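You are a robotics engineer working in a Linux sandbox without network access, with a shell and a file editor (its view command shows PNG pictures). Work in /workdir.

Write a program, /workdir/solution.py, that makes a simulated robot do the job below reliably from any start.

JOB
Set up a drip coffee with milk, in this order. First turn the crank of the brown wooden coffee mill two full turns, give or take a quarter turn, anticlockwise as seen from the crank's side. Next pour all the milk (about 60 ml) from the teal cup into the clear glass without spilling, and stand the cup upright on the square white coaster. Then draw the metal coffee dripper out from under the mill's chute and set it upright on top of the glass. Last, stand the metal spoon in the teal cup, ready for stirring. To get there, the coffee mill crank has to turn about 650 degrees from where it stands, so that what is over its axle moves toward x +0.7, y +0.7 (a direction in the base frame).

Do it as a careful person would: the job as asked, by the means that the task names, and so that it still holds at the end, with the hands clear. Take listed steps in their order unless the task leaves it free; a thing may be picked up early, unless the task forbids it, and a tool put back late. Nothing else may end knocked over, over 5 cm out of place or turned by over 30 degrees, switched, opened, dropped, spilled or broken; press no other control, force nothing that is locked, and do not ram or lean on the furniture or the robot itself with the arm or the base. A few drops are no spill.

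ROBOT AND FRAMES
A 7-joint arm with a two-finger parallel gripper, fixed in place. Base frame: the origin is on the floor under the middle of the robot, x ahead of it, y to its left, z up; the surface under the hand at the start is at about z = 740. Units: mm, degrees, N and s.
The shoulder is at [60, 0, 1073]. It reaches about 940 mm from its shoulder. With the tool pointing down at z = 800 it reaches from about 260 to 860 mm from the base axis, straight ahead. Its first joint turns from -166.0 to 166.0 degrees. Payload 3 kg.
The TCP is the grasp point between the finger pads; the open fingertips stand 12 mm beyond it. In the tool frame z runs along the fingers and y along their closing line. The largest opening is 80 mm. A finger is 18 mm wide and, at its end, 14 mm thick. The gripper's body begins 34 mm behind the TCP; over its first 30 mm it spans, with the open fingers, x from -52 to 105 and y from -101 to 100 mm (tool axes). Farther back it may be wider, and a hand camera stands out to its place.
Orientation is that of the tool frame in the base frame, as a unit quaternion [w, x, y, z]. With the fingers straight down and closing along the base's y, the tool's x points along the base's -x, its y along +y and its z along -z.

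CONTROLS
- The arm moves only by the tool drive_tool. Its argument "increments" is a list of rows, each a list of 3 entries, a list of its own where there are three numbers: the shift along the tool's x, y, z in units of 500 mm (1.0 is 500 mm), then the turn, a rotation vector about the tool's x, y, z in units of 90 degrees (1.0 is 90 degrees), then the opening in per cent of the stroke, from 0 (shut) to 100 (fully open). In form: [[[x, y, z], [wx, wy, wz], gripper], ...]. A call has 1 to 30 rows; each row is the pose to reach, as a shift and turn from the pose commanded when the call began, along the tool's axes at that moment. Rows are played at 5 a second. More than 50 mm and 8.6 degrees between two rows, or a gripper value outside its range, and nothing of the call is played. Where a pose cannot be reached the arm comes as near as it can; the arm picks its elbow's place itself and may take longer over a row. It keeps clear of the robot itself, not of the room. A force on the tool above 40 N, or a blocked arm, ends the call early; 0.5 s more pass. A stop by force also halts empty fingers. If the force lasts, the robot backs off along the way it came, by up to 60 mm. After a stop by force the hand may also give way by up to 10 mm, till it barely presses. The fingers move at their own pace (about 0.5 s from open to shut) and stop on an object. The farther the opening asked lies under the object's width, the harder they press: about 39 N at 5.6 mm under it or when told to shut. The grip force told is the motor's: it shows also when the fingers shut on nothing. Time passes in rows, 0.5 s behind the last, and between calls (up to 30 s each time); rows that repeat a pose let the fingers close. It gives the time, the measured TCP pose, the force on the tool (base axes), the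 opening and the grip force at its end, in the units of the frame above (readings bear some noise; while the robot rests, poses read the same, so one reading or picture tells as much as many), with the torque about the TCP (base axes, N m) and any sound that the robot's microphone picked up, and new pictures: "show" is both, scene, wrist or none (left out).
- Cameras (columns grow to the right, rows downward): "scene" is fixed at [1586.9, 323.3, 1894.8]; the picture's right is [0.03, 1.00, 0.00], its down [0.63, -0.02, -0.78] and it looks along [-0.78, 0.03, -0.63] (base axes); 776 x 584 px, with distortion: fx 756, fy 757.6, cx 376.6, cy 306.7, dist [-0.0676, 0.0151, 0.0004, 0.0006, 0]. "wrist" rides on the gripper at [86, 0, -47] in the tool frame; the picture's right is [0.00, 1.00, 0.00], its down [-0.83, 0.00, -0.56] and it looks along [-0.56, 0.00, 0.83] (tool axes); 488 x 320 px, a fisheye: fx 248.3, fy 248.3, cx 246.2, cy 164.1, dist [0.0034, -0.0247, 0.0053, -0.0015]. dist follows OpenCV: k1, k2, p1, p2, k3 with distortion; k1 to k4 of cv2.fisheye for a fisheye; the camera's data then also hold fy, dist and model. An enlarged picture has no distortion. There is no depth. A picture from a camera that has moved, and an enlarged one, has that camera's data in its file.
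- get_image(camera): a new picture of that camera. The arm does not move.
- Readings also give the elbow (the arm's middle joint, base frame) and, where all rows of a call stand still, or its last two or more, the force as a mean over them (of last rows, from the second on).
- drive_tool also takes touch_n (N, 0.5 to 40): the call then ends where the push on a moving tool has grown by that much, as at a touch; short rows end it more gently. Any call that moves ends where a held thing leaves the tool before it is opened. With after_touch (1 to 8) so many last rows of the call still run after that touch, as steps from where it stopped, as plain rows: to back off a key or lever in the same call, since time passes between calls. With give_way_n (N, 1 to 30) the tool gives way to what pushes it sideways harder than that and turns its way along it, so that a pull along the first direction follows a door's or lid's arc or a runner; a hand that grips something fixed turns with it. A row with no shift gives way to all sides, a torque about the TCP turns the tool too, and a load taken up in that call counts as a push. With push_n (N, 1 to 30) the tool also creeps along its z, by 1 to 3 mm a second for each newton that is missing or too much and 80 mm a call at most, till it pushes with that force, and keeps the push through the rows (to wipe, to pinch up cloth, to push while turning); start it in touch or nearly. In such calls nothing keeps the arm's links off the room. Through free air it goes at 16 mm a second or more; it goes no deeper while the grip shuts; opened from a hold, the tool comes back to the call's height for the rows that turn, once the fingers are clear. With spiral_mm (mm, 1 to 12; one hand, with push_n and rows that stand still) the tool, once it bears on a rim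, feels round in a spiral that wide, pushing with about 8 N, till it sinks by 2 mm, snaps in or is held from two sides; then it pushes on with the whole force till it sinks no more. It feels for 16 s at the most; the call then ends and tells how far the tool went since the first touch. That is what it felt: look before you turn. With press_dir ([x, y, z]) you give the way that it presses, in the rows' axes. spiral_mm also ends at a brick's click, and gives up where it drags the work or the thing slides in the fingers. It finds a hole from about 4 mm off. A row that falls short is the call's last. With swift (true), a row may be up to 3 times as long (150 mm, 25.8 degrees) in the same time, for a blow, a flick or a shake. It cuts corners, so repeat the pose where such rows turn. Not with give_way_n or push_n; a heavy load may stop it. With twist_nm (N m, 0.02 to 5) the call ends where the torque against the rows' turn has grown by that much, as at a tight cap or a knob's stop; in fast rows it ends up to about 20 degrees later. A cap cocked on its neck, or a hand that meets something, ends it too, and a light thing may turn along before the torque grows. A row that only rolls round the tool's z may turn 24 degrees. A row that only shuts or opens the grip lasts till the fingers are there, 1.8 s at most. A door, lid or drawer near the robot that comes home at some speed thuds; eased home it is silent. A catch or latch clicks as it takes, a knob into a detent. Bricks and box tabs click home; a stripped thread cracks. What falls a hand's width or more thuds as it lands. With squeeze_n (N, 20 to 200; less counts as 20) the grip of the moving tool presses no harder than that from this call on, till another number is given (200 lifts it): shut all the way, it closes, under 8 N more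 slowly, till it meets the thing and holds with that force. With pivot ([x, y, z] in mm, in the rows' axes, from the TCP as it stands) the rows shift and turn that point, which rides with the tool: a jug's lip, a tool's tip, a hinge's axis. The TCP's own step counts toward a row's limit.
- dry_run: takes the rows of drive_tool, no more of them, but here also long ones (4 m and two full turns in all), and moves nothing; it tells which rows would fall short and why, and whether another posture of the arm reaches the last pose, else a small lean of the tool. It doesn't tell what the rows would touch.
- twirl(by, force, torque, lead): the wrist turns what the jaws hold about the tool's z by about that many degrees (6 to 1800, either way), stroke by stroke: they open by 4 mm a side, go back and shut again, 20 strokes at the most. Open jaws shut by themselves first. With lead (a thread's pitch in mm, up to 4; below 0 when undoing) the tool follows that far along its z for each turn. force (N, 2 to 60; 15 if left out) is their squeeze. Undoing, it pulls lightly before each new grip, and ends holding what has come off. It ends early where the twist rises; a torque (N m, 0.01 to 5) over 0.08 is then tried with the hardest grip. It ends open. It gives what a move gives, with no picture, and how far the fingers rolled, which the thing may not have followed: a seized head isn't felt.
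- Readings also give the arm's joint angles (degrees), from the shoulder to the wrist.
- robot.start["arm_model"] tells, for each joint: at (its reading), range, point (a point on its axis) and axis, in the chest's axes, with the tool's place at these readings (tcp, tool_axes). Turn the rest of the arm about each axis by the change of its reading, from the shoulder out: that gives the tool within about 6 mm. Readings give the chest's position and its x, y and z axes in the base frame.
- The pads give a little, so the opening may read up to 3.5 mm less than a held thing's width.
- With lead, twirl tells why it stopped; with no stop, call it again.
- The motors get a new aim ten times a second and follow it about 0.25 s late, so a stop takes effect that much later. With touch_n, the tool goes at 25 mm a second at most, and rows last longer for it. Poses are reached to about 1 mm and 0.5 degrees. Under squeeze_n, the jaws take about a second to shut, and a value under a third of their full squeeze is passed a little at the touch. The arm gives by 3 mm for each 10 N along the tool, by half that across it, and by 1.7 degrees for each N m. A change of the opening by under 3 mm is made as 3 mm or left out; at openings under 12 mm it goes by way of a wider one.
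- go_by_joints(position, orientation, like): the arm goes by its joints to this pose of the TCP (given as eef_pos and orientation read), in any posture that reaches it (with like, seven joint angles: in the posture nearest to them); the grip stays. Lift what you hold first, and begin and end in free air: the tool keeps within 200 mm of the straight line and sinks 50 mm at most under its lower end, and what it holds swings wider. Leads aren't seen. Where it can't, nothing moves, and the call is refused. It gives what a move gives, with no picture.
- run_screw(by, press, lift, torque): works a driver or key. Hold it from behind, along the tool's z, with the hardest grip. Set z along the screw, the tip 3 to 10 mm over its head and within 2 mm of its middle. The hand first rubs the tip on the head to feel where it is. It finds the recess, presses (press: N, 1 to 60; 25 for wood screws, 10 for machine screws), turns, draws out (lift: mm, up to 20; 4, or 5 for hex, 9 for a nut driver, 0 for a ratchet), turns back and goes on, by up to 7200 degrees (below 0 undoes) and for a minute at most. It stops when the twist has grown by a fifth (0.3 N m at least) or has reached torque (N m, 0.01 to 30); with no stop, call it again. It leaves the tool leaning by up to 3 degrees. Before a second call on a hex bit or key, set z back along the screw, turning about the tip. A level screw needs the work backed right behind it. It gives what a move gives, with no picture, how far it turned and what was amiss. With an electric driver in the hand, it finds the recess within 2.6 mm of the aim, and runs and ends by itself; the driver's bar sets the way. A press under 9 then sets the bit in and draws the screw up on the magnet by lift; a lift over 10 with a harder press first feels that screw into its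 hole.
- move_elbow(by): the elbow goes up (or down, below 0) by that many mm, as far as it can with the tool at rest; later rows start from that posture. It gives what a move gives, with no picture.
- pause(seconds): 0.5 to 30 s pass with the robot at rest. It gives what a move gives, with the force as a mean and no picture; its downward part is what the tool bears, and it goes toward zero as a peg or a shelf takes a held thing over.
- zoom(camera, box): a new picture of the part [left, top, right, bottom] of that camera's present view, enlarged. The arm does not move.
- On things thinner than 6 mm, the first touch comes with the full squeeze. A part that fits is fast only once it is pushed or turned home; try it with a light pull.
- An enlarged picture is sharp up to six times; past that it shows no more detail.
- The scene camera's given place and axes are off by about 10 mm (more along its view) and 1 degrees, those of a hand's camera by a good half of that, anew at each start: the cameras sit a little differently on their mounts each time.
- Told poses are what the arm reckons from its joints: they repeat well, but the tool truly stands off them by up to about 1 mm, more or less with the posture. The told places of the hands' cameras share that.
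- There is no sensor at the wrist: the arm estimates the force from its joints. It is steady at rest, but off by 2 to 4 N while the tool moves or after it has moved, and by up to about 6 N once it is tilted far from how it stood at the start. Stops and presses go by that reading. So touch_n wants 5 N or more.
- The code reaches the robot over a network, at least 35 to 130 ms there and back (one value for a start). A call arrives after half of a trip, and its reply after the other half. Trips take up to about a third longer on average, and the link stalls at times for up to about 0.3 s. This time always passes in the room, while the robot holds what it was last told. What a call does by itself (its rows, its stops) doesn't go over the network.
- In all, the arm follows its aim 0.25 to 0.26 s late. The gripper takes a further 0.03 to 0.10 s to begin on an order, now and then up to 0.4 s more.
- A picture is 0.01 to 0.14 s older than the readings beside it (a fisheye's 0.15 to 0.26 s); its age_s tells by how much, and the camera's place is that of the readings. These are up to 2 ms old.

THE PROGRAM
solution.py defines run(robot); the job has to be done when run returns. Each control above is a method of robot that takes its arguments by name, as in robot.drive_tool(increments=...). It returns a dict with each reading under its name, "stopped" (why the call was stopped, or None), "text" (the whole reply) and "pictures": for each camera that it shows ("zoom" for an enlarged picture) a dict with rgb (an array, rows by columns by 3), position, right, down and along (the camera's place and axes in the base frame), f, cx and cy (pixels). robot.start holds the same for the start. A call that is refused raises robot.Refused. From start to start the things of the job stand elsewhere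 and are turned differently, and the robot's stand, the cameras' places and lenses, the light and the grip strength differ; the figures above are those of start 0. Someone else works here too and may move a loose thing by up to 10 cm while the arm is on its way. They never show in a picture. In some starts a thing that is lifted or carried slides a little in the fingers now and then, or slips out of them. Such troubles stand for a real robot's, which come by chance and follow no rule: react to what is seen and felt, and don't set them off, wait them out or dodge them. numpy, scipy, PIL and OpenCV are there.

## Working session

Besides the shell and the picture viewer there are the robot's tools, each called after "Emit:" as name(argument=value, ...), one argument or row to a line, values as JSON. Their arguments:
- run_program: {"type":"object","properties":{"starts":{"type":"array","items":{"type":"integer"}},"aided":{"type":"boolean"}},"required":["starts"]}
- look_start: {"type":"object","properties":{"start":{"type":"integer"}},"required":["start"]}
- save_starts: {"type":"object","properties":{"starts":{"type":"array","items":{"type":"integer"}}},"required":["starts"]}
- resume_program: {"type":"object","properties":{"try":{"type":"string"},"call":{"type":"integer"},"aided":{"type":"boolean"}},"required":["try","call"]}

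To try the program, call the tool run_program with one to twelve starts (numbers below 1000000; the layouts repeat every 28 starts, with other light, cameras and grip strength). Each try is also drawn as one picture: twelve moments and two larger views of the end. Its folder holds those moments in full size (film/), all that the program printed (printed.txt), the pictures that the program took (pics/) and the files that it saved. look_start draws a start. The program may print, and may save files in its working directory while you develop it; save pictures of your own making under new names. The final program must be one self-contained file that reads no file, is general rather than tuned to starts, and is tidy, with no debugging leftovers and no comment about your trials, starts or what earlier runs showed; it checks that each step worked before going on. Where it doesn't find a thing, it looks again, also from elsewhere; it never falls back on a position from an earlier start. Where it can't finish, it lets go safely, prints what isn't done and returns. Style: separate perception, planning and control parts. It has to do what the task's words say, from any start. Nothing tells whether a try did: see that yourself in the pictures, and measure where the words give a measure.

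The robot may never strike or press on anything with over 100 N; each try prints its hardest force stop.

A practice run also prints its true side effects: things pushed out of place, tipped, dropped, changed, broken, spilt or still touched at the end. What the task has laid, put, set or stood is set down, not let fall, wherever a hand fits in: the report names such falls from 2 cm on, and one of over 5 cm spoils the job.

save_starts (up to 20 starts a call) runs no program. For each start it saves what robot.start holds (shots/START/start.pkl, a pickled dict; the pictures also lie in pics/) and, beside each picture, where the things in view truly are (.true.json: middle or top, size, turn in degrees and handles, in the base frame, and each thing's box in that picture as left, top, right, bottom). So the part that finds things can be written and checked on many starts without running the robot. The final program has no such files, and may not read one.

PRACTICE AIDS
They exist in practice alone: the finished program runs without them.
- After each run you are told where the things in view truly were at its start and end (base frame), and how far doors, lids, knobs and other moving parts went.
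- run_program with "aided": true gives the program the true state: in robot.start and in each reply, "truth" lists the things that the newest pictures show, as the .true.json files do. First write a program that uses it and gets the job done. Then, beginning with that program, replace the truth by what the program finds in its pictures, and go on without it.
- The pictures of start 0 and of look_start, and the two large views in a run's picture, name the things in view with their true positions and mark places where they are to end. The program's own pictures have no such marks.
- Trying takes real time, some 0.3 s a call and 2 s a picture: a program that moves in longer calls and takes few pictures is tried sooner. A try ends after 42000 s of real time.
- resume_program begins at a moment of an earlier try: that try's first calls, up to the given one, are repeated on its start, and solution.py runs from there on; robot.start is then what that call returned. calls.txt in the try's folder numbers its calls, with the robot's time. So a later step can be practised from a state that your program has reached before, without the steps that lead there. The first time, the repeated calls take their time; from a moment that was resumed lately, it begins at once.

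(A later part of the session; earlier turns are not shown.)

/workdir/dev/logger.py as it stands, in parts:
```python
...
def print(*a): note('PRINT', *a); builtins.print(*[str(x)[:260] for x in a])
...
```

Emit:
run_program(
  starts=[1,4,22,7],
  aided=true,
)

```text
start 1: the program ran to its end; ended at 541 s after 305 calls; force stops 2, the hardest at 98 N; side effects: none; picture: runs/016_start1/film.png
truly, at the start (base frame, mm): coffee mill crank middle [489.0, -205.0, 897.0], turned to 70.0 degrees (shut 0.0, open 360.0); tooth mug middle [235.0, -513.0, 790.0], turned -168.0 degrees; glass middle [280.0, -315.0, 788.0], turned 145.0 degrees; blank coaster middle [379.0, -530.0, 742.0], turned -80.0 degrees; coffee dripper middle [389.0, -233.0, 782.0], turned -135.0 degrees; spoon middle [106.0, -375.0, 745.0], turned -135.0 degrees; coffee mill hopper middle [400.0, -244.0, 930.0], turned to 0.0 degrees (shut 0.0, open 5.0); knitting machine needle ten middle [664.0, -117.0, 915.0], slid to -0.0 (shut 0.0, open 24.0); knitting machine crank middle [546.0, 48.0, 918.0], turned to 0.0 degrees (shut 0.0, open 360.0); knitting machine needle ring middle [651.0, -57.0, 897.0], turned to 0.0 degrees (shut 0.0, open 360.0); coffee mill middle [401.0, -246.0, 822.0], turned -135.0 degrees; knitting machine needle fourteen middle [711.0, -70.0, 915.0], slid to -0.0 (shut 0.0, open 24.0); knitting machine middle [683.0, -77.0, 852.0], turned 135.0 degrees; sugar pot lid middle [532.0, -274.0, 807.0], turned to -0.0 degrees (shut 0.0, open 100.0); sugar pot middle [530.0, -276.0, 771.0], turned 135.0 degrees; salt pot lid middle [603.0, -345.0, 807.0], turned to -0.0 degrees (shut 0.0, open 100.0)
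truly, at the end (base frame, mm): coffee mill crank middle [483.0, -196.0, 918.0], turned to 753.5 degrees (shut 0.0, open 360.0); tooth mug middle [385.0, -529.0, 794.0], turned -131.0 degrees; glass middle [280.0, -317.0, 788.0], turned 146.0 degrees; blank coaster middle [379.0, -530.0, 742.0], turned -80.0 degrees; coffee dripper middle [233.0, -243.0, 770.0], turned -173.0 degrees; spoon middle [106.0, -375.0, 745.0], turned -135.0 degrees; coffee mill hopper middle [404.0, -245.0, 930.0], turned to 0.0 degrees (shut 0.0, open 5.0); knitting machine needle seven middle [613.0, -106.0, 915.0], slid to -0.0 (shut 0.0, open 24.0); knitting machine needle six middle [601.0, -94.0, 915.0], slid to -0.0 (shut 0.0, open 24.0); knitting machine needle eight middle [629.0, -115.0, 915.0], slid to -0.0 (shut 0.0, open 24.0); coffee mill middle [405.0, -247.0, 822.0], turned -137.0 degrees; knitting machine needle five middle [592.0, -78.0, 915.0], slid to -0.0 (shut 0.0, open 24.0); knitting machine needle nine middle [646.0, -118.0, 915.0], slid to -0.0 (shut 0.0, open 24.0); knitting machine needle four middle [589.0, -61.0, 915.0], slid to -0.0 (shut 0.0, open 24.0); knitting machine needle ten middle [664.0, -117.0, 915.0], slid to -0.0 (shut 0.0, open 24.0); knitting machine needle three middle [590.0, -43.0, 915.0], slid to -0.0 (shut 0.0, open 24.0)
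truly, parts that move: coffee mill crank turns from 0 (shut) to 360 (open) degrees: 70 at the start, 69.6 to 753.5 on the way, 753.5 at the end; coffee mill hopper turns from 0 (shut) to 5 (open) degrees: 0 at the start, 0 to 0 on the way, 0 at the end; knitting machine needle ten slides from 0 (shut) to 24 (open) mm: -0 at the start, -0 to -0 on the way, -0 at the end; knitting machine crank turns from 0 (shut) to 360 (open) degrees: 0 at the start, 0 to 0 on the way, 0 at the end; knitting machine needle ring turns from 0 (shut) to 360 (open) degrees: 0 at the start, 0 to 0 on the way, 0 at the end; knitting machine needle fourteen slides from 0 (shut) to 24 (open) mm: -0 at the start, -0 to -0 on the way, -0 at the end; sugar pot lid turns from 0 (shut) to 100 (open) degrees: -0 at the start, -0 to -0 on the way, -0 at the end; salt pot lid turns from 0 (shut) to 100 (open) degrees: -0 at the start, -0 to -0 on the way, -0 at the end
NOTE plan take the knob cost 52.3 aim [-135.   58.] call 42
NOTE plan take the dripper cost 88.4 aim [-96.   5.] call 210
While trying to set the dripper on the glass: stopped in row 9: the force on the tool passed its limit at 81 N (the readings are from after the stop); the commanded pose is now the measured one
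NOTE plan take the dripper cost 98.8 aim [-96.   5.] call 233
While trying to set the dripper on the glass: stopped in row 9: the force on the tool passed its limit at 98 N (the readings are from after the stop); the commanded pose is now the measured one
NOTE plan rise cost 37.1 aim [-67.  21.] call 237
NOTE plan take the dripper cost 93.5 aim [-96.   5.] call 256
NOTE plan put the dripper aside cost 53.8 aim [-96.   5.] call 269
While trying to set the dripper on the glass: it found no way there; nothing moved
While trying to set the dripper on the glass: it found no way there; nothing moved
While trying to set the dripper on the glass: it found no way there; nothing moved
While trying to set the dripper on the glass: it found no way there; nothing moved
While trying to set the dripper on the glass: it found no way there; nothing moved
While trying to set the dripper on the glass: it found no way there; nothing moved
Not done: set the dripper on the glass
Not done: stand the spoon in the cup

start 4: the program ran to its end; ended at 480 s after 308 calls; force stops 0; side effects: none; picture: runs/016_start4/film.png
truly, at the start (base frame, mm): coffee mill crank middle [418.0, -205.0, 897.0], turned to 70.0 degrees (shut 0.0, open 360.0); tooth mug middle [94.0, -542.0, 790.0], turned 143.0 degrees; glass middle [323.0, -535.0, 788.0], turned -138.0 degrees; blank coaster middle [209.0, -383.0, 742.0], turned -11.0 degrees; coffee dripper middle [318.0, -233.0, 782.0], turned -135.0 degrees; spoon middle [35.0, -375.0, 745.0], turned -135.0 degrees; coffee mill hopper middle [329.0, -244.0, 930.0], turned to 0.0 degrees (shut 0.0, open 5.0); knitting machine needle five middle [522.0, -78.0, 915.0], slid to -0.0 (shut 0.0, open 24.0); knitting machine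 needle eleven middle [610.0, -111.0, 915.0], slid to -0.0 (shut 0.0, open 24.0); knitting machine needle ring middle [580.0, -56.0, 897.0], turned to 0.0 degrees (shut 0.0, open 360.0); knitting machine crank middle [476.0, 48.0, 918.0], turned to 0.0 degrees (shut 0.0, open 360.0); coffee mill middle [331.0, -246.0, 822.0], turned -135.0 degrees; sugar pot lid middle [461.0, -274.0, 807.0], turned to -0.0 degrees (shut 0.0, open 100.0); knitting machine middle [613.0, -77.0, 852.0], turned 135.0 degrees; salt pot lid middle [532.0, -345.0, 807.0], turned to -0.0 degrees (shut 0.0, open 100.0); sugar pot middle [460.0, -276.0, 771.0], turned 135.0 degrees
truly, at the end (base frame, mm): coffee mill crank middle [411.0, -194.0, 918.0], turned to 754.2 degrees (shut 0.0, open 360.0); tooth mug middle [210.0, -383.0, 794.0], turned 10.0 degrees; glass middle [323.0, -535.0, 788.0], turned -138.0 degrees; blank coaster middle [209.0, -383.0, 742.0], turned -11.0 degrees; coffee dripper middle [321.0, -232.0, 782.0], turned -136.0 degrees; spoon middle [35.0, -375.0, 745.0], turned -135.0 degrees; knitting machine crank middle [476.0, 48.0, 918.0], turned to 0.0 degrees (shut 0.0, open 360.0); knitting machine needle five middle [522.0, -78.0, 915.0], slid to -0.0 (shut 0.0, open 24.0); knitting machine needle ring middle [580.0, -56.0, 897.0], turned to 0.0 degrees (shut 0.0, open 360.0); knitting machine needle eleven middle [610.0, -111.0, 915.0], slid to -0.0 (shut 0.0, open 24.0); knitting machine middle [613.0, -77.0, 852.0], turned 135.0 degrees
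truly, parts that move: coffee mill crank turns from 0 (shut) to 360 (open) degrees: 70 at the start, 69.2 to 754.2 on the way, 754.2 at the end; coffee mill hopper turns from 0 (shut) to 5 (open) degrees: 0 at the start, 0 to 0 on the way, 0 at the end; knitting machine needle five slides from 0 (shut) to 24 (open) mm: -0 at the start, -0 to -0 on the way, -0 at the end; knitting machine needle eleven slides from 0 (shut) to 24 (open) mm: -0 at the start, -0 to -0 on the way, -0 at the end; knitting machine needle ring turns from 0 (shut) to 360 (open) degrees: 0 at the start, 0 to 0 on the way, 0 at the end; knitting machine crank turns from 0 (shut) to 360 (open) degrees: 0 at the start, 0 to 0 on the way, 0 at the end; sugar pot lid turns from 0 (shut) to 100 (open) degrees: -0 at the start, -0 to -0 on the way, -0 at the end; salt pot lid turns from 0 (shut) to 100 (open) degrees: -0 at the start, -0 to -0 on the way, -0 at the end
While trying to turn the crank: it found no way there; nothing moved
While trying to turn the crank: it found no way there; nothing moved
NOTE find dripper 2 False score 0.22 shift 0.0 err [ 1.2 -0.6  0. ] 0 pic 41 call 222
NOTE find dripper 3 False score 0.32 shift 0.0 err [ 1.2 -0.6  0. ] 0 pic 44 call 231
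While trying to set the dripper on the glass: it found no way there; nothing moved
While trying to set the dripper on the glass: it found no way there; nothing moved
NOTE find dripper 2 False score 0.23 shift 0.0 err [ 1.2 -0.6  0. ] 0 pic 46 call 247
NOTE find dripper 3 False score 0.31 shift 0.0 err [ 1.2 -0.6  0. ] 0 pic 49 call 256
While trying to set the dripper on the glass: it found no way there; nothing moved
NOTE find dripper 2 False score 0.23 shift 0.0 err [ 1.2 -0.6  0. ] 0 pic 51 call 268
NOTE find dripper 3 False score 0.33 shift 0.0 err [ 1.2 -0.6  0. ] 0 pic 54 call 277
While trying to set the dripper on the glass: it found no way there; nothing moved
While trying to set the dripper on the glass: it found no way there; nothing moved
NOTE find dripper 2 False score 0.23 shift 0.0 err [ 1.2 -0.6  0. ] 0 pic 56 call 293
NOTE find dripper 3 False score 0.31 shift 0.0 err [ 1.2 -0.6  0. ] 0 pic 59 call 302
While trying to set the dripper on the glass: it found no way there; nothing moved
Not done: set the dripper on the glass
Not done: stand the spoon in the cup

start 22: the program ran to its end; ended at 676 s after 420 calls; force stops 0; side effects: coffee spoon is still touched; picture: runs/016_start22/film.png
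truly, at the start (base frame, mm): coffee mill crank middle [311.0, 524.0, 897.0], turned to 70.0 degrees (shut 0.0, open 360.0); tooth mug middle [617.0, 210.0, 790.0], turned -109.0 degrees; glass middle [507.0, 255.0, 788.0], turned -158.0 degrees; blank coaster middle [678.0, 363.0, 742.0], turned 25.0 degrees; coffee dripper middle [339.0, 424.0, 782.0], turned -45.0 degrees; spoon middle [481.0, 141.0, 745.0], turned -45.0 degrees; coffee mill hopper middle [350.0, 435.0, 930.0], turned to 0.0 degrees (shut 0.0, open 5.0)
truly, at the end (base frame, mm): coffee mill crank middle [301.0, 517.0, 919.0], turned to 751.8 degrees (shut 0.0, open 360.0); tooth mug middle [679.0, 363.0, 794.0], turned -44.0 degrees; glass middle [507.0, 255.0, 788.0], turned -158.0 degrees; blank coaster middle [678.0, 363.0, 742.0], turned 25.0 degrees; coffee dripper middle [509.0, 254.0, 865.0], turned -68.0 degrees; spoon middle [406.0, 276.0, 1020.0], turned 60.0 degrees; coffee mill hopper middle [350.0, 439.0, 930.0], turned to -0.0 degrees (shut 0.0, open 5.0); coffee mill middle [352.0, 441.0, 822.0], turned -47.0 degrees; sunday lid middle [477.0, 453.0, 764.0], turned to -0.0 degrees (shut 0.0, open 95.0); saturday lid middle [501.0, 478.0, 764.0], turned to -0.0 degrees (shut 0.0, open 95.0); sugar pot lid middle [381.0, 568.0, 807.0], turned to -0.0 degrees (shut 0.0, open 100.0); friday lid middle [525.0, 502.0, 764.0], turned to -0.0 degrees (shut 0.0, open 95.0); sugar pot middle [383.0, 566.0, 771.0], turned -135.0 degrees; thursday lid middle [549.0, 526.0, 764.0], turned to -0.0 degrees (shut 0.0, open 95.0); pill box middle [552.0, 523.0, 750.0], turned -135.0 degrees
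truly, parts that move: coffee mill crank turns from 0 (shut) to 360 (open) degrees: 70 at the start, 69.6 to 751.8 on the way, 751.8 at the end; coffee mill hopper turns from 0 (shut) to 5 (open) degrees: 0 at the start, 0 to 0 on the way, -0 at the end; knitting machine crank turns from 0 (shut) to 360 (open) degrees: 0 at the start, 0 to 0 on the way, 0 at the end; sugar pot lid turns from 0 (shut) to 100 (open) degrees: -0 at the start, -0 to -0 on the way, -0 at the end; sunday lid turns from 0 (shut) to 95 (open) degrees: -0 at the start, -0 to -0 on the way, -0 at the end; knitting machine needle ring turns from 0 (shut) to 360 (open) degrees: 0 at the start, 0 to 0 on the way, 0 at the end; saturday lid turns from 0 (shut) to 95 (open) degrees: -0 at the start, -0 to -0 on the way, -0 at the end; knitting machine needle five slides from 0 (shut) to 24 (open) mm: -0 at the start, -0 to -0 on the way, -0 at the end
NOTE find cup 1 False score 0.06 shift 0.0 err [ 1.3 -1.1  0. ] 0 pic 69 call 340
NOTE find cup 1 False score 0.00 shift 0.0 err [ 1.3 -1.1  0. ] 0 pic 71 call 345
While trying to stand the spoon in the cup: the cup is not where it was
NOTE find cup 1 False score 0.02 shift 0.0 err [ 1.2 -1.2  0. ] 0 pic 75 call 357
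NOTE find cup 1 False score 0.00 shift 0.0 err [ 1.2 -1.2  0. ] 0 pic 77 call 362
While trying to stand the spoon in the cup: the cup is not where it was
NOTE find cup 1 False score 0.09 shift 0.0 err [ 1.5 -1.3  0. ] 0 pic 81 call 374
NOTE find cup 1 False score 0.00 shift 0.0 err [ 1.5 -1.3  0. ] 0 pic 83 call 379
While trying to stand the spoon in the cup: the cup is not where it was
NOTE plan put the spoon aside cost 100.0 aim [-75.  73.] call 380
While trying to stand the spoon in the cup: stopped in row 16: the arm was blocked (forearm on something outside); the commanded pose is now the measured one
NOTE plan bring the spoon to the cup cost 103.0 aim [105. 150.] call 383
NOTE find cup 1 False score 0.19 shift 0.0 err [ 3.7 -1.8  0. ] 0 pic 87 call 395
NOTE find cup 1 False score 0.00 shift 0.0 err [ 3.7 -1.8  0. ] 0 pic 89 call 400
While trying to stand the spoon in the cup: the cup is not where it was
NOTE plan bring the spoon to the cup cost 90.0 aim [105. 149.] call 401
NOTE find cup 1 False score 0.17 shift 0.0 err [ 3.5 -1.8  0. ] 0 pic 93 call 412
NOTE find cup 1 False score 0.00 shift 0.0 err [ 3.5 -1.8  0. ] 0 pic 95 call 417
While trying to stand the spoon in the cup: the cup is not where it was
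NOTE plan put the spoon aside cost 62.8 aim [60. 72.] call 418
While standing clear: the arm fell short
Not done: stand the spoon in the cup

start 7: the program ran to its end; ended at 715 s after 439 calls; force stops 0; side effects: none; picture: runs/016_start7/film.png
truly, at the start (base frame, mm): coffee mill crank middle [169.0, 595.0, 897.0], turned to 70.0 degrees (shut 0.0, open 360.0); tooth mug middle [466.0, 303.0, 790.0], turned 133.0 degrees; glass middle [283.0, 378.0, 788.0], turned -72.0 degrees; blank coaster middle [566.0, 421.0, 742.0], turned -30.0 degrees; coffee dripper middle [198.0, 495.0, 782.0], turned -45.0 degrees; spoon middle [339.0, 212.0, 745.0], turned -45.0 degrees; coffee mill hopper middle [209.0, 506.0, 930.0], turned to 0.0 degrees (shut 0.0, open 5.0); coffee mill middle [210.0, 507.0, 822.0], turned -45.0 degrees; noodle pot middle [651.0, 99.0, 880.0], turned 45.0 degrees; sunday lid middle [336.0, 524.0, 764.0], turned to -0.0 degrees (shut 0.0, open 95.0); saturday lid middle [360.0, 548.0, 764.0], turned to -0.0 degrees (shut 0.0, open 95.0); lime press lever middle [656.0, 628.0, 1127.0], turned to -0.0 degrees (shut 0.0, open 63.0); lime press ram middle [643.0, 615.0, 974.0], slid to -0.0 (shut 0.0, open 49.0)
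truly, at the end (base frame, mm): coffee mill crank middle [157.0, 587.0, 919.0], turned to 749.6 degrees (shut 0.0, open 360.0); tooth mug middle [567.0, 421.0, 794.0], turned 131.0 degrees; glass middle [283.0, 378.0, 788.0], turned -72.0 degrees; blank coaster middle [566.0, 421.0, 742.0], turned -30.0 degrees; coffee dripper middle [282.0, 379.0, 865.0], turned 139.0 degrees; spoon middle [442.0, 223.0, 745.0], turned -80.0 degrees; coffee mill hopper middle [208.0, 509.0, 930.0], turned to 0.0 degrees (shut 0.0, open 5.0); lime press lever middle [656.0, 628.0, 1127.0], turned to -0.0 degrees (shut 0.0, open 63.0); noodle pot middle [651.0, 99.0, 880.0], turned 45.0 degrees; lime press ram middle [643.0, 615.0, 974.0], slid to -0.0 (shut 0.0, open 49.0); coffee mill middle [210.0, 511.0, 822.0], turned -47.0 degrees; sunday lid middle [336.0, 524.0, 764.0], turned to -0.0 degrees (shut 0.0, open 95.0); lime press middle [636.0, 608.0, 883.0], turned 135.0 degrees; saturday lid middle [360.0, 548.0, 764.0], turned to -0.0 degrees (shut 0.0, open 95.0)
truly, parts that move: coffee mill crank turns from 0 (shut) to 360 (open) degrees: 70 at the start, 70 to 749.6 on the way, 749.6 at the end; coffee mill hopper turns from 0 (shut) to 5 (open) degrees: 0 at the start, 0 to 0 on the way, 0 at the end; sunday lid turns from 0 (shut) to 95 (open) degrees: -0 at the start, -0 to -0 on the way, -0 at the end; saturday lid turns from 0 (shut) to 95 (open) degrees: -0 at the start, -0 to -0 on the way, -0 at the end; lime press lever turns from 0 (shut) to 63 (open) degrees: -0 at the start, -0 to -0 on the way, -0 at the end; lime press ram slides from 0 (shut) to 49 (open) mm: -0 at the start, -0 to -0 on the way, -0 at the end; sugar pot lid turns from 0 (shut) to 100 (open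) degrees: -0 at the start, -0 to -0 on the way, -0 at the end; knitting machine crank turns from 0 (shut) to 360 (open) degrees: 0 at the start, 0 to 0 on the way, 0 at the end
NOTE find cup 1 False score 0.21 shift 0.0 err [-0.8 -0.1  0. ] 0 pic 63 call 309
NOTE find cup 1 False score 0.00 shift 0.0 err [-0.8 -0.1  0. ] 0 pic 65 call 314
While trying to stand the spoon in the cup: the cup is not where it was
NOTE find cup 1 False score 0.23 shift 0.0 err [-1.1  0.   0. ] 0 pic 69 call 326
NOTE find cup 1 False score 0.00 shift 0.0 err [-1.1  0.   0. ] 0 pic 71 call 331
While trying to stand the spoon in the cup: the cup is not where it was
NOTE find cup 1 False score 0.24 shift 0.0 err [-0.8 -0.2  0. ] 0 pic 75 call 343
NOTE find cup 1 False score 0.00 shift 0.0 err [-0.8 -0.2  0. ] 0 pic 77 call 348
While trying to stand the spoon in the cup: the cup is not where it was
NOTE find cup 1 False score 0.20 shift 0.0 err [-1.1  0.   0. ] 0 pic 87 call 392
NOTE find cup 1 False score 0.00 shift 0.0 err [-1.1  0.   0. ] 0 pic 89 call 397
While trying to stand the spoon in the cup: the cup is not where it was
NOTE find cup 1 False score 0.19 shift 0.0 err [-1.2  0.2  0. ] 0 pic 93 call 409
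NOTE find cup 1 False score 0.00 shift 0.0 err [-1.2  0.2  0. ] 0 pic 95 call 414
While trying to stand the spoon in the cup: the cup is not where it was
NOTE find cup 1 False score 0.21 shift 0.0 err [-1.2 -0.1  0. ] 0 pic 99 call 426
NOTE find cup 1 False score 0.00 shift 0.0 err [-1.2 -0.1  0. ] 0 pic 101 call 431
While trying to stand the spoon in the cup: the cup is not where it was
Not done: stand the spoon in the cup
```

```bash
cd /workdir; ls -la runs/016_start*/ | head -60; for r in 1 4 22 7; do tail -1 runs/016_start$r/dev.txt; grep '==' runs/016_start$r/dev.txt | tail -1; done
```

```text
runs/016_start1/:
total 21504
drwxr-xr-x  4 agent agent     4096 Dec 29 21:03 .
drwxr-xr-x 26 agent agent     4096 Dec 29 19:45 ..
-rw-r--r--  1 agent agent     6143 Jan  1  1970 calls.txt
-rw-r--r--  1 agent agent     6622 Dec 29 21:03 dev.txt
drwxr-xr-x  2 agent agent     4096 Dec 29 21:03 film
-rw-r--r--  1 agent agent  1882136 Jan  1  1970 film.png
-rw-r--r--  1 agent agent 18933707 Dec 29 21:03 log2.pkl
drwxr-xr-x  2 agent agent     4096 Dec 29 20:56 pics
-rw-r--r--  1 agent agent  1054407 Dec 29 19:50 points.pkl
-rw-r--r--  1 agent agent     1325 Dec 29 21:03 printed.txt
-rw-r--r--  1 agent agent    15303 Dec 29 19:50 room.npz
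-rw-r--r--  1 agent agent    89816 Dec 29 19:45 solution.py

runs/016_start22/:
total 34948
drwxr-xr-x  4 agent agent     4096 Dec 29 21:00 .
drwxr-xr-x 26 agent agent     4096 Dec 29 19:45 ..
-rw-r--r--  1 agent agent     8762 Jan  1  1970 calls.txt
-rw-r--r--  1 agent agent    10089 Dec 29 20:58 dev.txt
drwxr-xr-x  2 agent agent     4096 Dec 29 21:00 film
-rw-r--r--  1 agent agent  1953609 Jan  1  1970 film.png
-rw-r--r--  1 agent agent 32636399 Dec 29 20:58 log2.pkl
drwxr-xr-x  2 agent agent    12288 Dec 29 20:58 pics
-rw-r--r--  1 agent agent  1034127 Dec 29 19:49 points.pkl
-rw-r--r--  1 agent agent     1690 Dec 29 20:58 printed.txt
-rw-r--r--  1 agent agent    15965 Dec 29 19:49 room.npz
-rw-r--r--  1 agent agent    89816 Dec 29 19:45 solution.py

runs/016_start4/:
total 24412
drwxr-xr-x  4 agent agent     4096 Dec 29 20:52 .
drwxr-xr-x 26 agent agent     4096 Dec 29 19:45 ..
-rw-r--r--  1 agent agent     6081 Jan  1  1970 calls.txt
-rw-r--r--  1 agent agent     5553 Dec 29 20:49 dev.txt
drwxr-xr-x  2 agent agent     4096 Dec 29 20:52 film
-rw-r--r--  1 agent agent  1800599 Jan  1  1970 film.png
-rw-r--r--  1 agent agent 22068973 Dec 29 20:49 log2.pkl
drwxr-xr-x  2 agent agent     4096 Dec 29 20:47 pics
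-rw-r--r--  1 agent agent   977121 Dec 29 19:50 points.pkl
-rw-r--r--  1 agent agent     1400 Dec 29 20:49 printed.txt
-rw-r--r--  1 agent agent    17693 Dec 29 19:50 room.npz
-rw-r--r--  1 agent agent    89816 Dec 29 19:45 solution.py

runs/016_start7/:
total 34536
drwxr-xr-x  4 agent agent     4096 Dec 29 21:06 .
drwxr-xr-x 26 agent agent     4096 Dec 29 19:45 ..
-rw-r--r--  1 agent agent     9167 Jan  1  1970 calls.txt
-rw-r--r--  1 agent agent    10623 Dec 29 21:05 dev.txt
drwxr-xr-x  2 agent agent     4096 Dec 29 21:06 film
-rw-r--r--  1 agent agent  2071261 Jan  1  1970 film.png
-rw-r--r--  1 agent agent 32061009 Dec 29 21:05 log2.pkl
drwxr-xr-x  2 agent agent    12288 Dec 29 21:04 pics
-rw-r--r--  1 agent agent  1064439 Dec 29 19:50 points.pkl
-rw-r--r--  1 agent agent     1454 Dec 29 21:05 printed.txt
-rw-r--r--  1 agent agent    16899 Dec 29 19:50 room.npz
-rw-r--r--  1 agent agent    89816 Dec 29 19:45 solution.py
Not done: stand the spoon in the cup
== recover call 304 pic 56 4664s
Not done: stand the spoon in the cup
== recover call 307 pic 60 3838s
PRINT Not done: stand the spoon in the cup
== recover call 417 pic 96 4364s
PRINT Not done: stand the spoon in the cup
== recover call 431 pic 102 4766s
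```

```bash
cd /workdir; cut -c1-230 runs/016_start1/dev.txt
```

```text
== survey call 0 pic 0 0s
   sketch True 27s ('mill', array([2.6, 2.8, 0. ]), 135.0) ('cup', array([0.9, 2.8, 0. ]), 0) ('glass', array([-0.4,  0. ,  0. ]), 0)
   sketch True 57s ('mill', array([-0.7,  0.3,  0. ]), 135.0) ('cup', array([0.1, 1.5, 0. ]), 0) ('glass', array([0.1, 0.3, 0. ]), 0)
   crank 11 67 true 70.0 score 0.52 mill 0.39 [-0.3  0.3  0. ] -0.5 pic 10
   survey True 77s ('mill', array([-0.3,  0.3,  0. ]), -0.5) ('cup', array([0.1, 1.5, 0. ]), 0) ('glass', array([0.1, 0.3, 0. ]), 0) ('dripper', array([-0.8, -0. ,  0. ]), 0) ('coaster', array([ 0. , -0.5,  0. ]), 0) ('spoon', arr
== grind call 33 pic 11 294s
   crank 3 69 true 70.0 score 0.52 mill 0.33 [1.3 0.5 0. ] -0.3 pic 13
NOTE plan take the knob cost 52.3 aim [-135.   58.] call 42
   crank 1 74 true 70.0 score 0.73 mill 0.12 [1.3 0.5 0. ] -0.3 pic 14
   crank 6 70 true 70.0 score 0.62 mill 0.24 [1.3 0.5 0. ] -0.3 pic 14
== grind call 109 pic 15 745s
   crank 3 33 true 753.5 score 0.64 mill 0.33 [1.2 0.4 0. ] -0.3 pic 17
== empty_cup call 119 pic 18 778s
   find glass 2 True score 0.86 shift 1.1 err [ 1.1 -0.2  0. ] 0 pic 19 call 125
   find cup 2 True score 0.67 shift 2.1 err [ 0.6 -0.5  0. ] 0 pic 21 call 131
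   find coaster 2 True score 0.91 shift 0.8 err [ 0.8 -0.4  0. ] 0 pic 23 call 137
   plan take the cup cost 9.4 aim [142. 160.] call 137
   find cup 1 True score 0.70 shift 1.0 err [-0.4 -0.7  0. ] 0 pic 24 call 142
   find cup 1 True score 0.73 shift 0.8 err [-1.1 -0.5  0. ] 0 pic 25 call 146
   plan bring the cup to the glass cost 8.4 aim [142. 160.] call 150
   in hand cup [-0.1  2.6 -0.1] tilt 1 w 67.0 pic 26
   find glass 1 True score 0.88 shift 0.4 err [ 0.9 -0.5  0. ] 0 pic 26 call 154
   in hand cup [ 0.2  3.9 -2.7] tilt 40 w 65.8 pic 27
   find glass 1 True score 0.77 shift 1.1 err [0.1 0.3 0. ] 0 pic 27 call 157
   plan bring the cup to the coaster cost 2.6 aim [16. 52.] call 161
   in hand cup [5.3 1.8 0. ] tilt 1 w 65.5 pic 28
   find coaster 1 True score 0.89 shift 1.1 err [-0.1 -1.1  0. ] 0 pic 28 call 165
   in hand cup [5.6 1.5 0.4] tilt 1 w 65.5 pic 29
   find coaster 1 True score 0.84 shift 0.7 err [ 0.3 -0.5  0. ] 0 pic 29 call 168
  STOP 171 stopped in row 12: the force on the tool changed by as much as was ask [ 376. -532.  829.] [ 0. -2.  1.]
== empty_cup call 173 pic 30 1653s
   find glass 2 True score 0.51 shift 0.9 err [ 0.9 -0.2  0. ] 0 pic 31 call 180
   find cup 2 True score 0.84 shift 6.9 err [ 1. -0.  0.] 0 pic 33 call 186
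   shows_milk False 0s
   find coaster 2 True score 0.72 shift 0.9 err [ 1.1 -0.9  0. ] 0 pic 35 call 192
== cap_glass call 192 pic 36 2068s
   find dripper 2 True score 0.71 shift 1.1 err [0.2 0.8 0. ] 0 pic 37 call 198
   find glass 2 True score 0.51 shift 0.4 err [1.1 0.  0. ] 0 pic 39 call 204
   shows_milk True 0s
   find spoon 2 True score 0.65 shift 1.6 err [1.1 0.1 0. ] -0.2 pic 41 call 210
NOTE plan take the dripper cost 88.4 aim [-96.   5.] call 210
  STOP 213 stopped in row 9: the force on the tool passed its limit at 81 N (the  [ 359. -184.  905.] [ 2. -1.  3.]
PRINT While trying to set the dripper on the glass: stopped in row 9: the force on the tool passed its limit at 81 N (the readings are from after the stop); the commanded pose is now the measured one
== recover call 213 pic 42 2858s
== cap_glass call 214 pic 42 2871s
   plan rise cost 22.4 aim [-68.  21.] call 214
   find dripper 2 True score 0.67 shift 0.6 err [-0.2  1.9  0. ] 0 pic 43 call 221
   find glass 2 True score 0.51 shift 0.5 err [1.1 0.5 0. ] 0 pic 45 call 227
   shows_milk True 0s
   find spoon 2 True score 0.66 shift 0.6 err [1.2 0.5 0. ] 0.0 pic 47 call 233
NOTE plan take the dripper cost 98.8 aim [-96.   5.] call 233
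  STOP 236 stopped in row 9: the force on the tool passed its limit at 98 N (the  [ 360. -184.  902.] [ 0. -1.  2.]
PRINT While trying to set the dripper on the glass: stopped in row 9: the force on the tool passed its limit at 98 N (the readings are from after the stop); the commanded pose is now the measured one
== recover call 236 pic 48 3495s
== cap_glass call 237 pic 48 3510s
NOTE plan rise cost 37.1 aim [-67.  21.] call 237
   find dripper 2 True score 0.68 shift 1.5 err [0.9 0.8 0. ] 0 pic 49 call 244
   find glass 2 True score 0.50 shift 1.0 err [ 1.1 -0.5  0. ] 0 pic 51 call 250
   shows_milk True 0s
   find spoon 2 True score 0.63 shift 1.2 err [ 0.6 -0.4  0. ] -0.2 pic 53 call 256
NOTE plan take the dripper cost 93.5 aim [-96.   5.] call 256
   find dripper 1 True score 0.56 shift 2.6 err [-1.7  0.8  0. ] 0 pic 54 call 261
   find dripper 1 True score 0.53 shift 0.8 err [-2.   1.5  0. ] 0 pic 55 call 265
NOTE plan put the dripper aside cost 53.8 aim [-96.   5.] call 269
  STOP 272 stopped in row 11: the force on the tool changed by as much as was ask [ 235. -225.  793.] [ 1. -2.  3.]
== cap_glass call 274 pic 56 4591s
   plan rise cost 11.8 aim [-96.   5.] call 274
  refused go_by_joints it found no way there; nothing moved
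  refused go_by_joints it found no way there; nothing moved
PRINT While trying to set the dripper on the glass: it found no way there; nothing moved
== recover call 279 pic 56 4611s
== cap_glass call 280 pic 56 4613s
  refused go_by_joints it found no way there; nothing moved
  refused go_by_joints it found no way there; nothing moved
PRINT While trying to set the dripper on the glass: it found no way there; nothing moved
== recover call 284 pic 56 4619s
== cap_glass call 285 pic 56 4622s
  refused go_by_joints it found no way there; nothing moved
  refused go_by_joints it found no way there; nothing moved
PRINT While trying to set the dripper on the glass: it found no way there; nothing moved
== recover call 289 pic 56 4630s
== cap_glass call 290 pic 56 4633s
  refused go_by_joints it found no way there; nothing moved
  refused go_by_joints it found no way there; nothing moved
PRINT While trying to set the dripper on the glass: it found no way there; nothing moved
== recover call 294 pic 56 4640s
== cap_glass call 295 pic 56 4643s
  refused go_by_joints it found no way there; nothing moved
  refused go_by_joints it found no way there; nothing moved
PRINT While trying to set the dripper on the glass: it found no way there; nothing moved
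== recover call 299 pic 56 4652s
== cap_glass call 300 pic 56 4655s
  refused go_by_joints it found no way there; nothing moved
  refused go_by_joints it found no way there; nothing moved
PRINT While trying to set the dripper on the glass: it found no way there; nothing moved
== recover call 304 pic 56 4664s
PRINT Not done: set the dripper on the glass
Not done: stand the spoon in the cup
```

```bash
cd /workdir; ls -l --time-style=+%H:%M:%S runs/016_start1/pics | grep png | awk '{print $6, $7}' | paste -sd' ' | fold -w 200; sed -n 165,215p runs/016_start1/calls.txt | paste -sd'|' | fold -w 200; nproc; uptime
```

```text
00:00:00 000_scene.png 00:00:00 000_wrist.png 00:00:00 003_wrist.png 00:00:00 007_wrist.png 00:00:00 011_wrist.png 00:00:00 014_wrist.png 00:00:00 018_wrist.png 00:00:00 022_wrist.png 00:00:00 026_wri
st.png 00:00:00 029_wrist.png 00:00:00 033_wrist.png 00:00:00 037_wrist.png 00:00:00 040_wrist.png 00:00:00 044_zoom.png 00:00:00 048_zoom.png 00:00:00 051_zoom.png 00:00:00 057_wrist.png 00:00:00 136
_zoom.png 00:00:00 139_zoom.png 00:00:00 142_zoom.png 00:00:00 146_zoom.png 00:00:00 149_zoom.png 00:00:00 152_zoom.png 00:00:00 155_zoom.png 00:00:00 159_zoom.png 00:00:00 162_zoom.png 00:00:00 168_w
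rist.png 00:00:00 172_wrist.png 00:00:00 181_zoom.png 00:00:00 184_wrist.png 00:00:00 193_zoom.png 00:00:00 197_wrist.png 00:00:00 206_zoom.png 00:00:00 210_zoom.png 00:00:00 213_zoom.png 00:00:00 216
_zoom.png 00:00:00 219_zoom.png 00:00:00 222_zoom.png 00:00:00 226_zoom.png 00:00:00 229_zoom.png 00:00:00 232_zoom.png 00:00:00 235_zoom.png 00:00:00 238_zoom.png 00:00:00 241_zoom.png 00:00:00 250_z
oom.png 00:00:00 253_zoom.png 00:00:00 256_zoom.png 00:00:00 259_zoom.png 00:00:00 263_zoom.png 00:00:00 266_zoom.png 00:00:00 275_zoom.png 00:00:00 278_zoom.png 00:00:00 281_zoom.png 00:00:00 284_zoo
m.png 00:00:00 287_zoom.png 00:00:00 290_zoom.png 00:00:00 296_wrist.png 00:00:00 300_wrist.png
165 317.9 s zoom|166 321.0 s drive_tool|167 322.1 s pause|168 322.1 s get_image|169 324.4 s drive_tool|170 325.6 s drive_tool|171 328.6 s drive_tool|172 329.9 s drive_tool|173 331.7 s drive_tool|174 3
34.3 s drive_tool|175 336.6 s go_by_joints|176 337.7 s pause|177 337.8 s zoom|178 339.7 s go_by_joints|179 340.8 s pause|180 340.9 s zoom|181 342.9 s go_by_joints|182 344.0 s pause|183 344.1 s zoom|18
4 346.2 s go_by_joints|185 347.3 s pause|186 347.4 s zoom|187 349.8 s go_by_joints|188 351.0 s pause|189 351.2 s zoom|190 353.7 s go_by_joints|191 354.8 s pause|192 354.9 s zoom|193 358.4 s go_by_join
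ts|194 359.5 s pause|195 359.6 s zoom|196 361.6 s go_by_joints|197 362.7 s pause|198 362.9 s zoom|199 365.0 s go_by_joints|200 366.1 s pause|201 366.3 s zoom|202 368.2 s go_by_joints|203 369.3 s pause
|204 369.4 s zoom|205 371.6 s go_by_joints|206 372.7 s pause|207 372.8 s zoom|208 374.7 s go_by_joints|209 375.8 s pause|210 375.9 s zoom|211 394.4 s go_by_joints|212 395.4 s drive_tool|213 397.7 s dr
ive_tool|214 398.8 s pause|215 401.3 s drive_tool
2
 21:10:01 up  7:08,  0 users,  load average: 0.00, 0.03, 0.03
```

```bash
cd /workdir; cp solution.py /tmp/sol_016.py; cat > solution.py <<'E'
import time, numpy as np
def run(robot):
    def T(name, f, **k):
        t=time.time(); r=f(**k); print(name, '%.1f'%(time.time()-t), flush=True); return r
    T('pause', robot.pause, seconds=0.5)
    T('img', robot.get_image, camera='wrist')
    T('img', robot.get_image, camera='wrist')
    T('zoom100', robot.zoom, camera='wrist', box=[150,50,250,150])
    T('zoom200', robot.zoom, camera='wrist', box=[150,50,350,250])
    T('zoom280', robot.zoom, camera='wrist', box=[110,20,390,300])
    T('drive', robot.drive_tool, increments=[[[0,0,-0.01*i],[0,0,0],100] for i in range(1,11)])
    T('zoom200', robot.zoom, camera='wrist', box=[150,50,350,250])
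    T('pause3', robot.pause, seconds=3)
    T('img', robot.get_image, camera='wrist')
    t=time.process_time(); w=time.time()
    while time.process_time()-t<5: pass
    print('busy', time.time()-w)
    T('pause after busy', robot.pause, seconds=0.5)
    T('pause', robot.pause, seconds=0.5)
E
```

```text
(no output)
```

Emit:
run_program(
  starts=[1],
  aided=true,
)

```text
start 1: the program ran to its end; ended at 15 s after 12 calls; force stops 0; side effects: none; picture: runs/017_start1/film.png
truly, at the start (base frame, mm): coffee mill crank middle [489.0, -205.0, 897.0], turned to 70.0 degrees (shut 0.0, open 360.0); tooth mug middle [235.0, -513.0, 790.0], turned -168.0 degrees; glass middle [280.0, -315.0, 788.0], turned 145.0 degrees; blank coaster middle [379.0, -530.0, 742.0], turned -80.0 degrees; coffee dripper middle [389.0, -233.0, 782.0], turned -135.0 degrees; spoon middle [106.0, -375.0, 745.0], turned -135.0 degrees; coffee mill hopper middle [400.0, -244.0, 930.0], turned to 0.0 degrees (shut 0.0, open 5.0); knitting machine needle ten middle [664.0, -117.0, 915.0], slid to -0.0 (shut 0.0, open 24.0); knitting machine crank middle [546.0, 48.0, 918.0], turned to 0.0 degrees (shut 0.0, open 360.0); knitting machine needle ring middle [651.0, -57.0, 897.0], turned to 0.0 degrees (shut 0.0, open 360.0); coffee mill middle [401.0, -246.0, 822.0], turned -135.0 degrees; knitting machine needle fourteen middle [711.0, -70.0, 915.0], slid to -0.0 (shut 0.0, open 24.0); knitting machine middle [683.0, -77.0, 852.0], turned 135.0 degrees; sugar pot lid middle [532.0, -274.0, 807.0], turned to -0.0 degrees (shut 0.0, open 100.0); sugar pot middle [530.0, -276.0, 771.0], turned 135.0 degrees; salt pot lid middle [603.0, -345.0, 807.0], turned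 to -0.0 degrees (shut 0.0, open 100.0)
truly, at the end (base frame, mm): coffee mill crank middle [489.0, -205.0, 897.0], turned to 70.0 degrees (shut 0.0, open 360.0); tooth mug middle [235.0, -513.0, 790.0], turned -168.0 degrees; glass middle [280.0, -315.0, 788.0], turned 145.0 degrees; blank coaster middle [379.0, -530.0, 742.0], turned -80.0 degrees; coffee dripper middle [389.0, -233.0, 782.0], turned -135.0 degrees; spoon middle [106.0, -375.0, 745.0], turned -135.0 degrees; coffee mill hopper middle [400.0, -244.0, 930.0], turned to 0.0 degrees (shut 0.0, open 5.0); knitting machine needle five middle [592.0, -78.0, 915.0], slid to -0.0 (shut 0.0, open 24.0); knitting machine needle six middle [601.0, -94.0, 915.0], slid to -0.0 (shut 0.0, open 24.0); knitting machine needle four middle [589.0, -61.0, 915.0], slid to -0.0 (shut 0.0, open 24.0); knitting machine needle seven middle [613.0, -106.0, 915.0], slid to -0.0 (shut 0.0, open 24.0); knitting machine needle three middle [590.0, -43.0, 915.0], slid to -0.0 (shut 0.0, open 24.0); knitting machine needle eight middle [629.0, -115.0, 915.0], slid to -0.0 (shut 0.0, open 24.0); knitting machine needle two middle [596.0, -27.0, 915.0], slid to -0.0 (shut 0.0, open 24.0); knitting machine needle nine middle [646.0, -118.0, 915.0], slid to -0.0 (shut 0.0, open 24.0); knitting machine needle one middle [607.0, -13.0, 915.0], slid to -0.0 (shut 0.0, open 24.0)
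truly, parts that move: coffee mill crank turns from 0 (shut) to 360 (open) degrees: 70 at the start, 70 to 70 on the way, 70 at the end; coffee mill hopper turns from 0 (shut) to 5 (open) degrees: 0 at the start, 0 to 0 on the way, 0 at the end; knitting machine needle ten slides from 0 (shut) to 24 (open) mm: -0 at the start, -0 to -0 on the way, -0 at the end; knitting machine crank turns from 0 (shut) to 360 (open) degrees: 0 at the start, 0 to 0 on the way, 0 at the end; knitting machine needle ring turns from 0 (shut) to 360 (open) degrees: 0 at the start, 0 to 0 on the way, 0 at the end; knitting machine needle fourteen slides from 0 (shut) to 24 (open) mm: -0 at the start, -0 to -0 on the way, -0 at the end; sugar pot lid turns from 0 (shut) to 100 (open) degrees: -0 at the start, -0 to -0 on the way, -0 at the end; salt pot lid turns from 0 (shut) to 100 (open) degrees: -0 at the start, -0 to -0 on the way, -0 at the end
pause 1.9
img 0.8
img 0.8
zoom100 0.8
zoom200 0.8
zoom280 0.9
drive 3.5
zoom200 0.8
pause3 5.8
img 1.2
busy 5.000800848007202
pause after busy 9.9
pause 2.3
```

View /workdir/runs/016_start1/film.png

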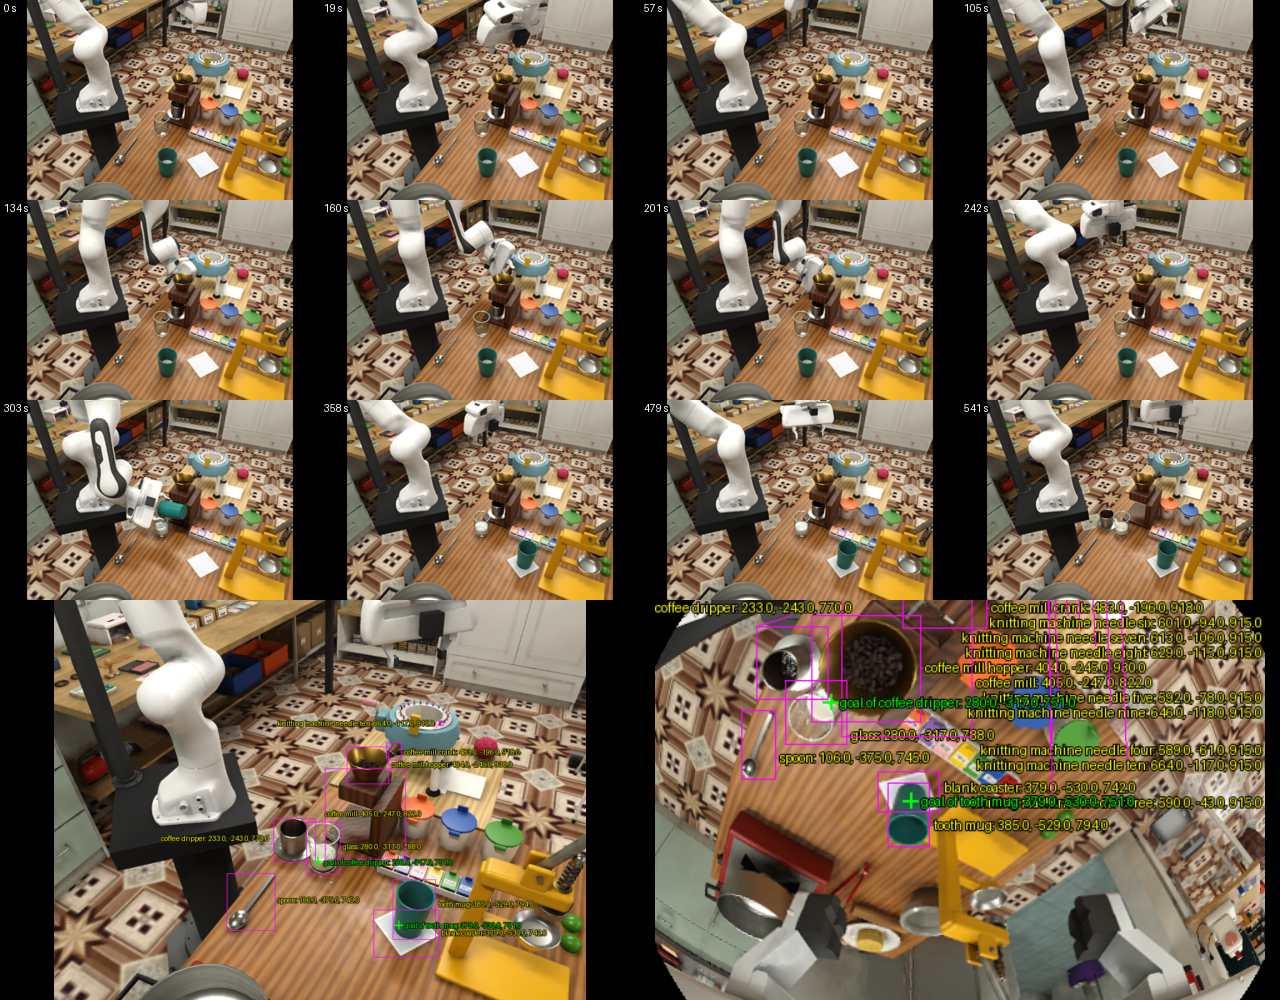

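```bash
cd /workdir; cp /tmp/sol_016.py solution.py; cat dev/p2.py; cat dev/plantest.py; cat dev/truthscene.py | head -60
```

```text
import sys,glob,pickle,time,os
for f in ['src/a_head.py']+sorted(glob.glob('/workdir/src/b*.py'))+['src/c_plan.py']: exec(compile(open(os.path.join('/workdir',f)).read(),f,'exec'))
np.set_printoptions(suppress=True,linewidth=200,precision=2)
_s=open('/workdir/dev/logger.py').read(); exec(_s[_s.index('NAMES ='):_s.index('LOG, TRUTH')]); exec(_s[_s.index('def true_pose'):_s.index('class Spy')])
def mkview(e,mount=None):
    P=e['tool']@e['in_tool']; pic=dict(rgb=cv2.imdecode(e['png'],1),f=e['focal'][0],fy=e['focal'][1],cx=e['centre'][0],cy=e['centre'][1],position=P[:3,3],right=P[:3,0],down=P[:3,1],along=P[:3,2])
    if e['lens'] is not None: pic.update(model='fisheye',dist=e['lens'])
    return View(pic,e['tool'],e['opening'],e['mount'] if mount is None else mount)
def load(run):
    d=sorted(glob.glob('/workdir/runs/%s'%run))[-1]; return pickle.load(open(d+'/log2.pkl','rb'))
def save(ims,cols,name='a'):
    ims=[np.uint8(np.clip(np.nan_to_num(i),0,255)) for i in ims]; ims=[np.dstack([i]*3) if i.ndim==2 else i for i in ims]
    H=max(i.shape[0] for i in ims); W=max(i.shape[1] for i in ims); ims=[np.pad(i,((0,H-i.shape[0]),(0,W-i.shape[1]),(0,0))) for i in ims]
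    while len(ims)%cols: ims.append(ims[0]*0)
    cv2.imwrite('/workdir/pics/%s.png'%name,np.vstack([np.hstack(ims[i:i+cols]) for i in range(0,len(ims),cols)])[...,::-1])
if __name__=='__main__' and sys.argv[0].endswith('p2.py'):
    L=load(sys.argv[1]); ims=[]
    for i in map(int,sys.argv[3:]):
        im=cv2.imdecode(L[i]['png'],1)
        if im.shape[0]>320: im=cv2.resize(im,(320,320),interpolation=cv2.INTER_AREA)
        cv2.putText(im,'%d %s'%(i,L[i]['step']),(5,15),0,0.5,(255,0,255),1); ims.append(im)
    save(ims,int(sys.argv[2])); print(len(L))
import os,sys,time,pickle; sys.path.insert(0,'/workdir')
from tab import truth
for f in ('src/a_head.py','src/c_plan.py','dev/truthscene.py'): exec(open('/workdir/'+f).read())
np.set_printoptions(suppress=True,linewidth=200)
def desc(P,sc):
    L=inverse(sc.at['mill'])@P
    return '(%d,%d,%d|az%d p%d)'%(*L[:3,3],wrap(bearing(np.cross(Z,L[:3,1]))-90),np.degrees(np.arctan2(-L[2,2],L[2,0])))
def show(tag,r,sc,t0):
    if not os.environ.get('V'): print(' %s %.1f(%.0fs)'%(tag,r.cost,time.time()-t0),end=''); trace.clear(); return
    print('  %-7s cost %.1f %.1fs'%(tag,r.cost,time.time()-t0),'in',desc(r.side[0][-1],sc) if r.side else '',r.side[1].round().astype(int) if r.side else '','->',' '.join(desc(l[-1],sc) for l in r.legs),r.joints.round().astype(int),' '.join(trace)); trace.clear()
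_ext=Planner.extend
def ext(self,*a,**k):
    r=_ext(self,*a,**k); trace.append('%d:%.1f'%(len(r),r[0].cost if r else -1)); return r
Planner.extend=ext; trace=[]; THR=12

def attempt(tag,f):
    t0=time.time(); rs=f()
    if not rs: print(' ',tag,'FAIL',trace if os.environ.get('V') else '',end=''); trace.clear(); return None
    show(tag,rs[0],sc,t0); return rs[0]
for s in map(int,sys.argv[2:]):
    d=pickle.load(open(f'/workdir/shots/{s}/start.pkl','rb')); sc=TrueScene(truth(s)); sc.at['crank']=crank_pose(sc.at['mill'],40)
    pl=Planner(Kinematics(d),sc); print(s,end='')
    if 'c' in sys.argv[1]:
        r=attempt('cup',lambda: pl.pour(pl.take_round('cup')))
        if r:
            q=r.joints[None]
            for P in resample(np.array([r.legs[-1][::-1]+[r.legs[-2][-1]]]),20,6)[0]: q,_,_=pl.kinematics.follow(P[None],q)
            r=Route(0,r.grip,r.legs[-2][-1],q[0],[],None,None)
            attempt('coast',lambda: pl.set_on([r],'cup','coaster'))
            attempt('aside',lambda: pl.put_aside([r],'cup'))
    sc.at['cup']=sc.at['coaster']@shift(4*Z)
    if 'd' in sys.argv[1]:
        r=attempt('draw',lambda: pl.draw_out(pl.take_sheltered_dripper()))
        if r:
            sc.at['dripper']=r.legs[-1][0]@inverse(r.grip)
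            attempt('drip',lambda: pl.set_on(pl.take_round('dripper'),'dripper','glass'))
    sc.at['dripper']=sc.at['glass']@shift(95*Z)
    if 's' in sys.argv[1]:
        f=lambda: pl.stand_spoon(pl.take_spoon_by_end())
        r=attempt('spoon',f)
        if r is None or r.cost>THR:
            r=attempt('park',lambda: pl.park_spoon(pl.take_spoon_anyhow()))
            if r: sc.at['spoon']=r.legs[-1][0]@inverse(r.grip); attempt('spoon2',f)
    print()
def true_pose(t, name):
    c = np.array(t['centre'], float); z = t['foot_top_z'][0]
    return standing([c[0], c[1], z], t['yaw'])
NAMES = {'cup': 'tooth mug', 'glass': 'glass', 'coaster': 'blank coaster', 'dripper': 'coffee dripper', 'spoon': 'spoon'}
class ModelClutter:
    def __init__(s, mill):
        s.inv = inverse(mill).astype(np.float32)
        s.S = [((-310,45),Drum(118,192,101,101)),((0,0),Box((-228,33,160),(-213,58,225))),((0,0),Box((-340,-125,116),(-280,-45,196))),((-241,-24),Drum(0,120,14,14)),
               ((-70,115),Drum(0,80,42,42)),((-70,214),Drum(0,80,42,42)),((0,0),Box((58,85,0),(96,330,32))),((0,0),Box((185,270,0),(275,450,14))),((0,0),Box((215,285,0),(245,315,290))),((0,0),Box((210,300,200),(250,440,290))),((0,0),Box((220,370,290),(240,440,460))),
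               ((0,0),Box((480,-105,0),(810,155,100))),((600,25),Drum(100,180,95,95)),((0,0),Box((575,-115,150),(625,165,175)))]
    def distance(s, P):
        L = carry(s.inv, P)
        return np.min([distance_to(so, L - np.float32([c[0], c[1], 0])) for c, so in s.S], 0)
class TrueScene:
    def __init__(s, T):
        s.at = {n: true_pose(T[m], n) for n, m in NAMES.items()}
        s.at['mill'] = s.at['dripper'] @ shift([0, 15, -12]); s.at['crank'] = crank_pose(s.at['mill'], 70)
        s.clutter = ModelClutter(s.at['mill']); s.room = s; s.gap = s.clutter.distance
    def top(s, name):
        so = SOLIDS[name][0]
        return carry(s.at[name], Z * (so.top if isinstance(so, Drum) else so.high[2]))
    def footing(s, P):
        L = carry(inverse(s.at['mill']), P.reshape(-1, 3)); d = np.minimum(L[:, 1] + 155, L[:, 0] + 125)
        return np.minimum(d, s.clutter.distance(P.reshape(-1, 3) + 5 * Z)).reshape(P.shape[:-1])
```

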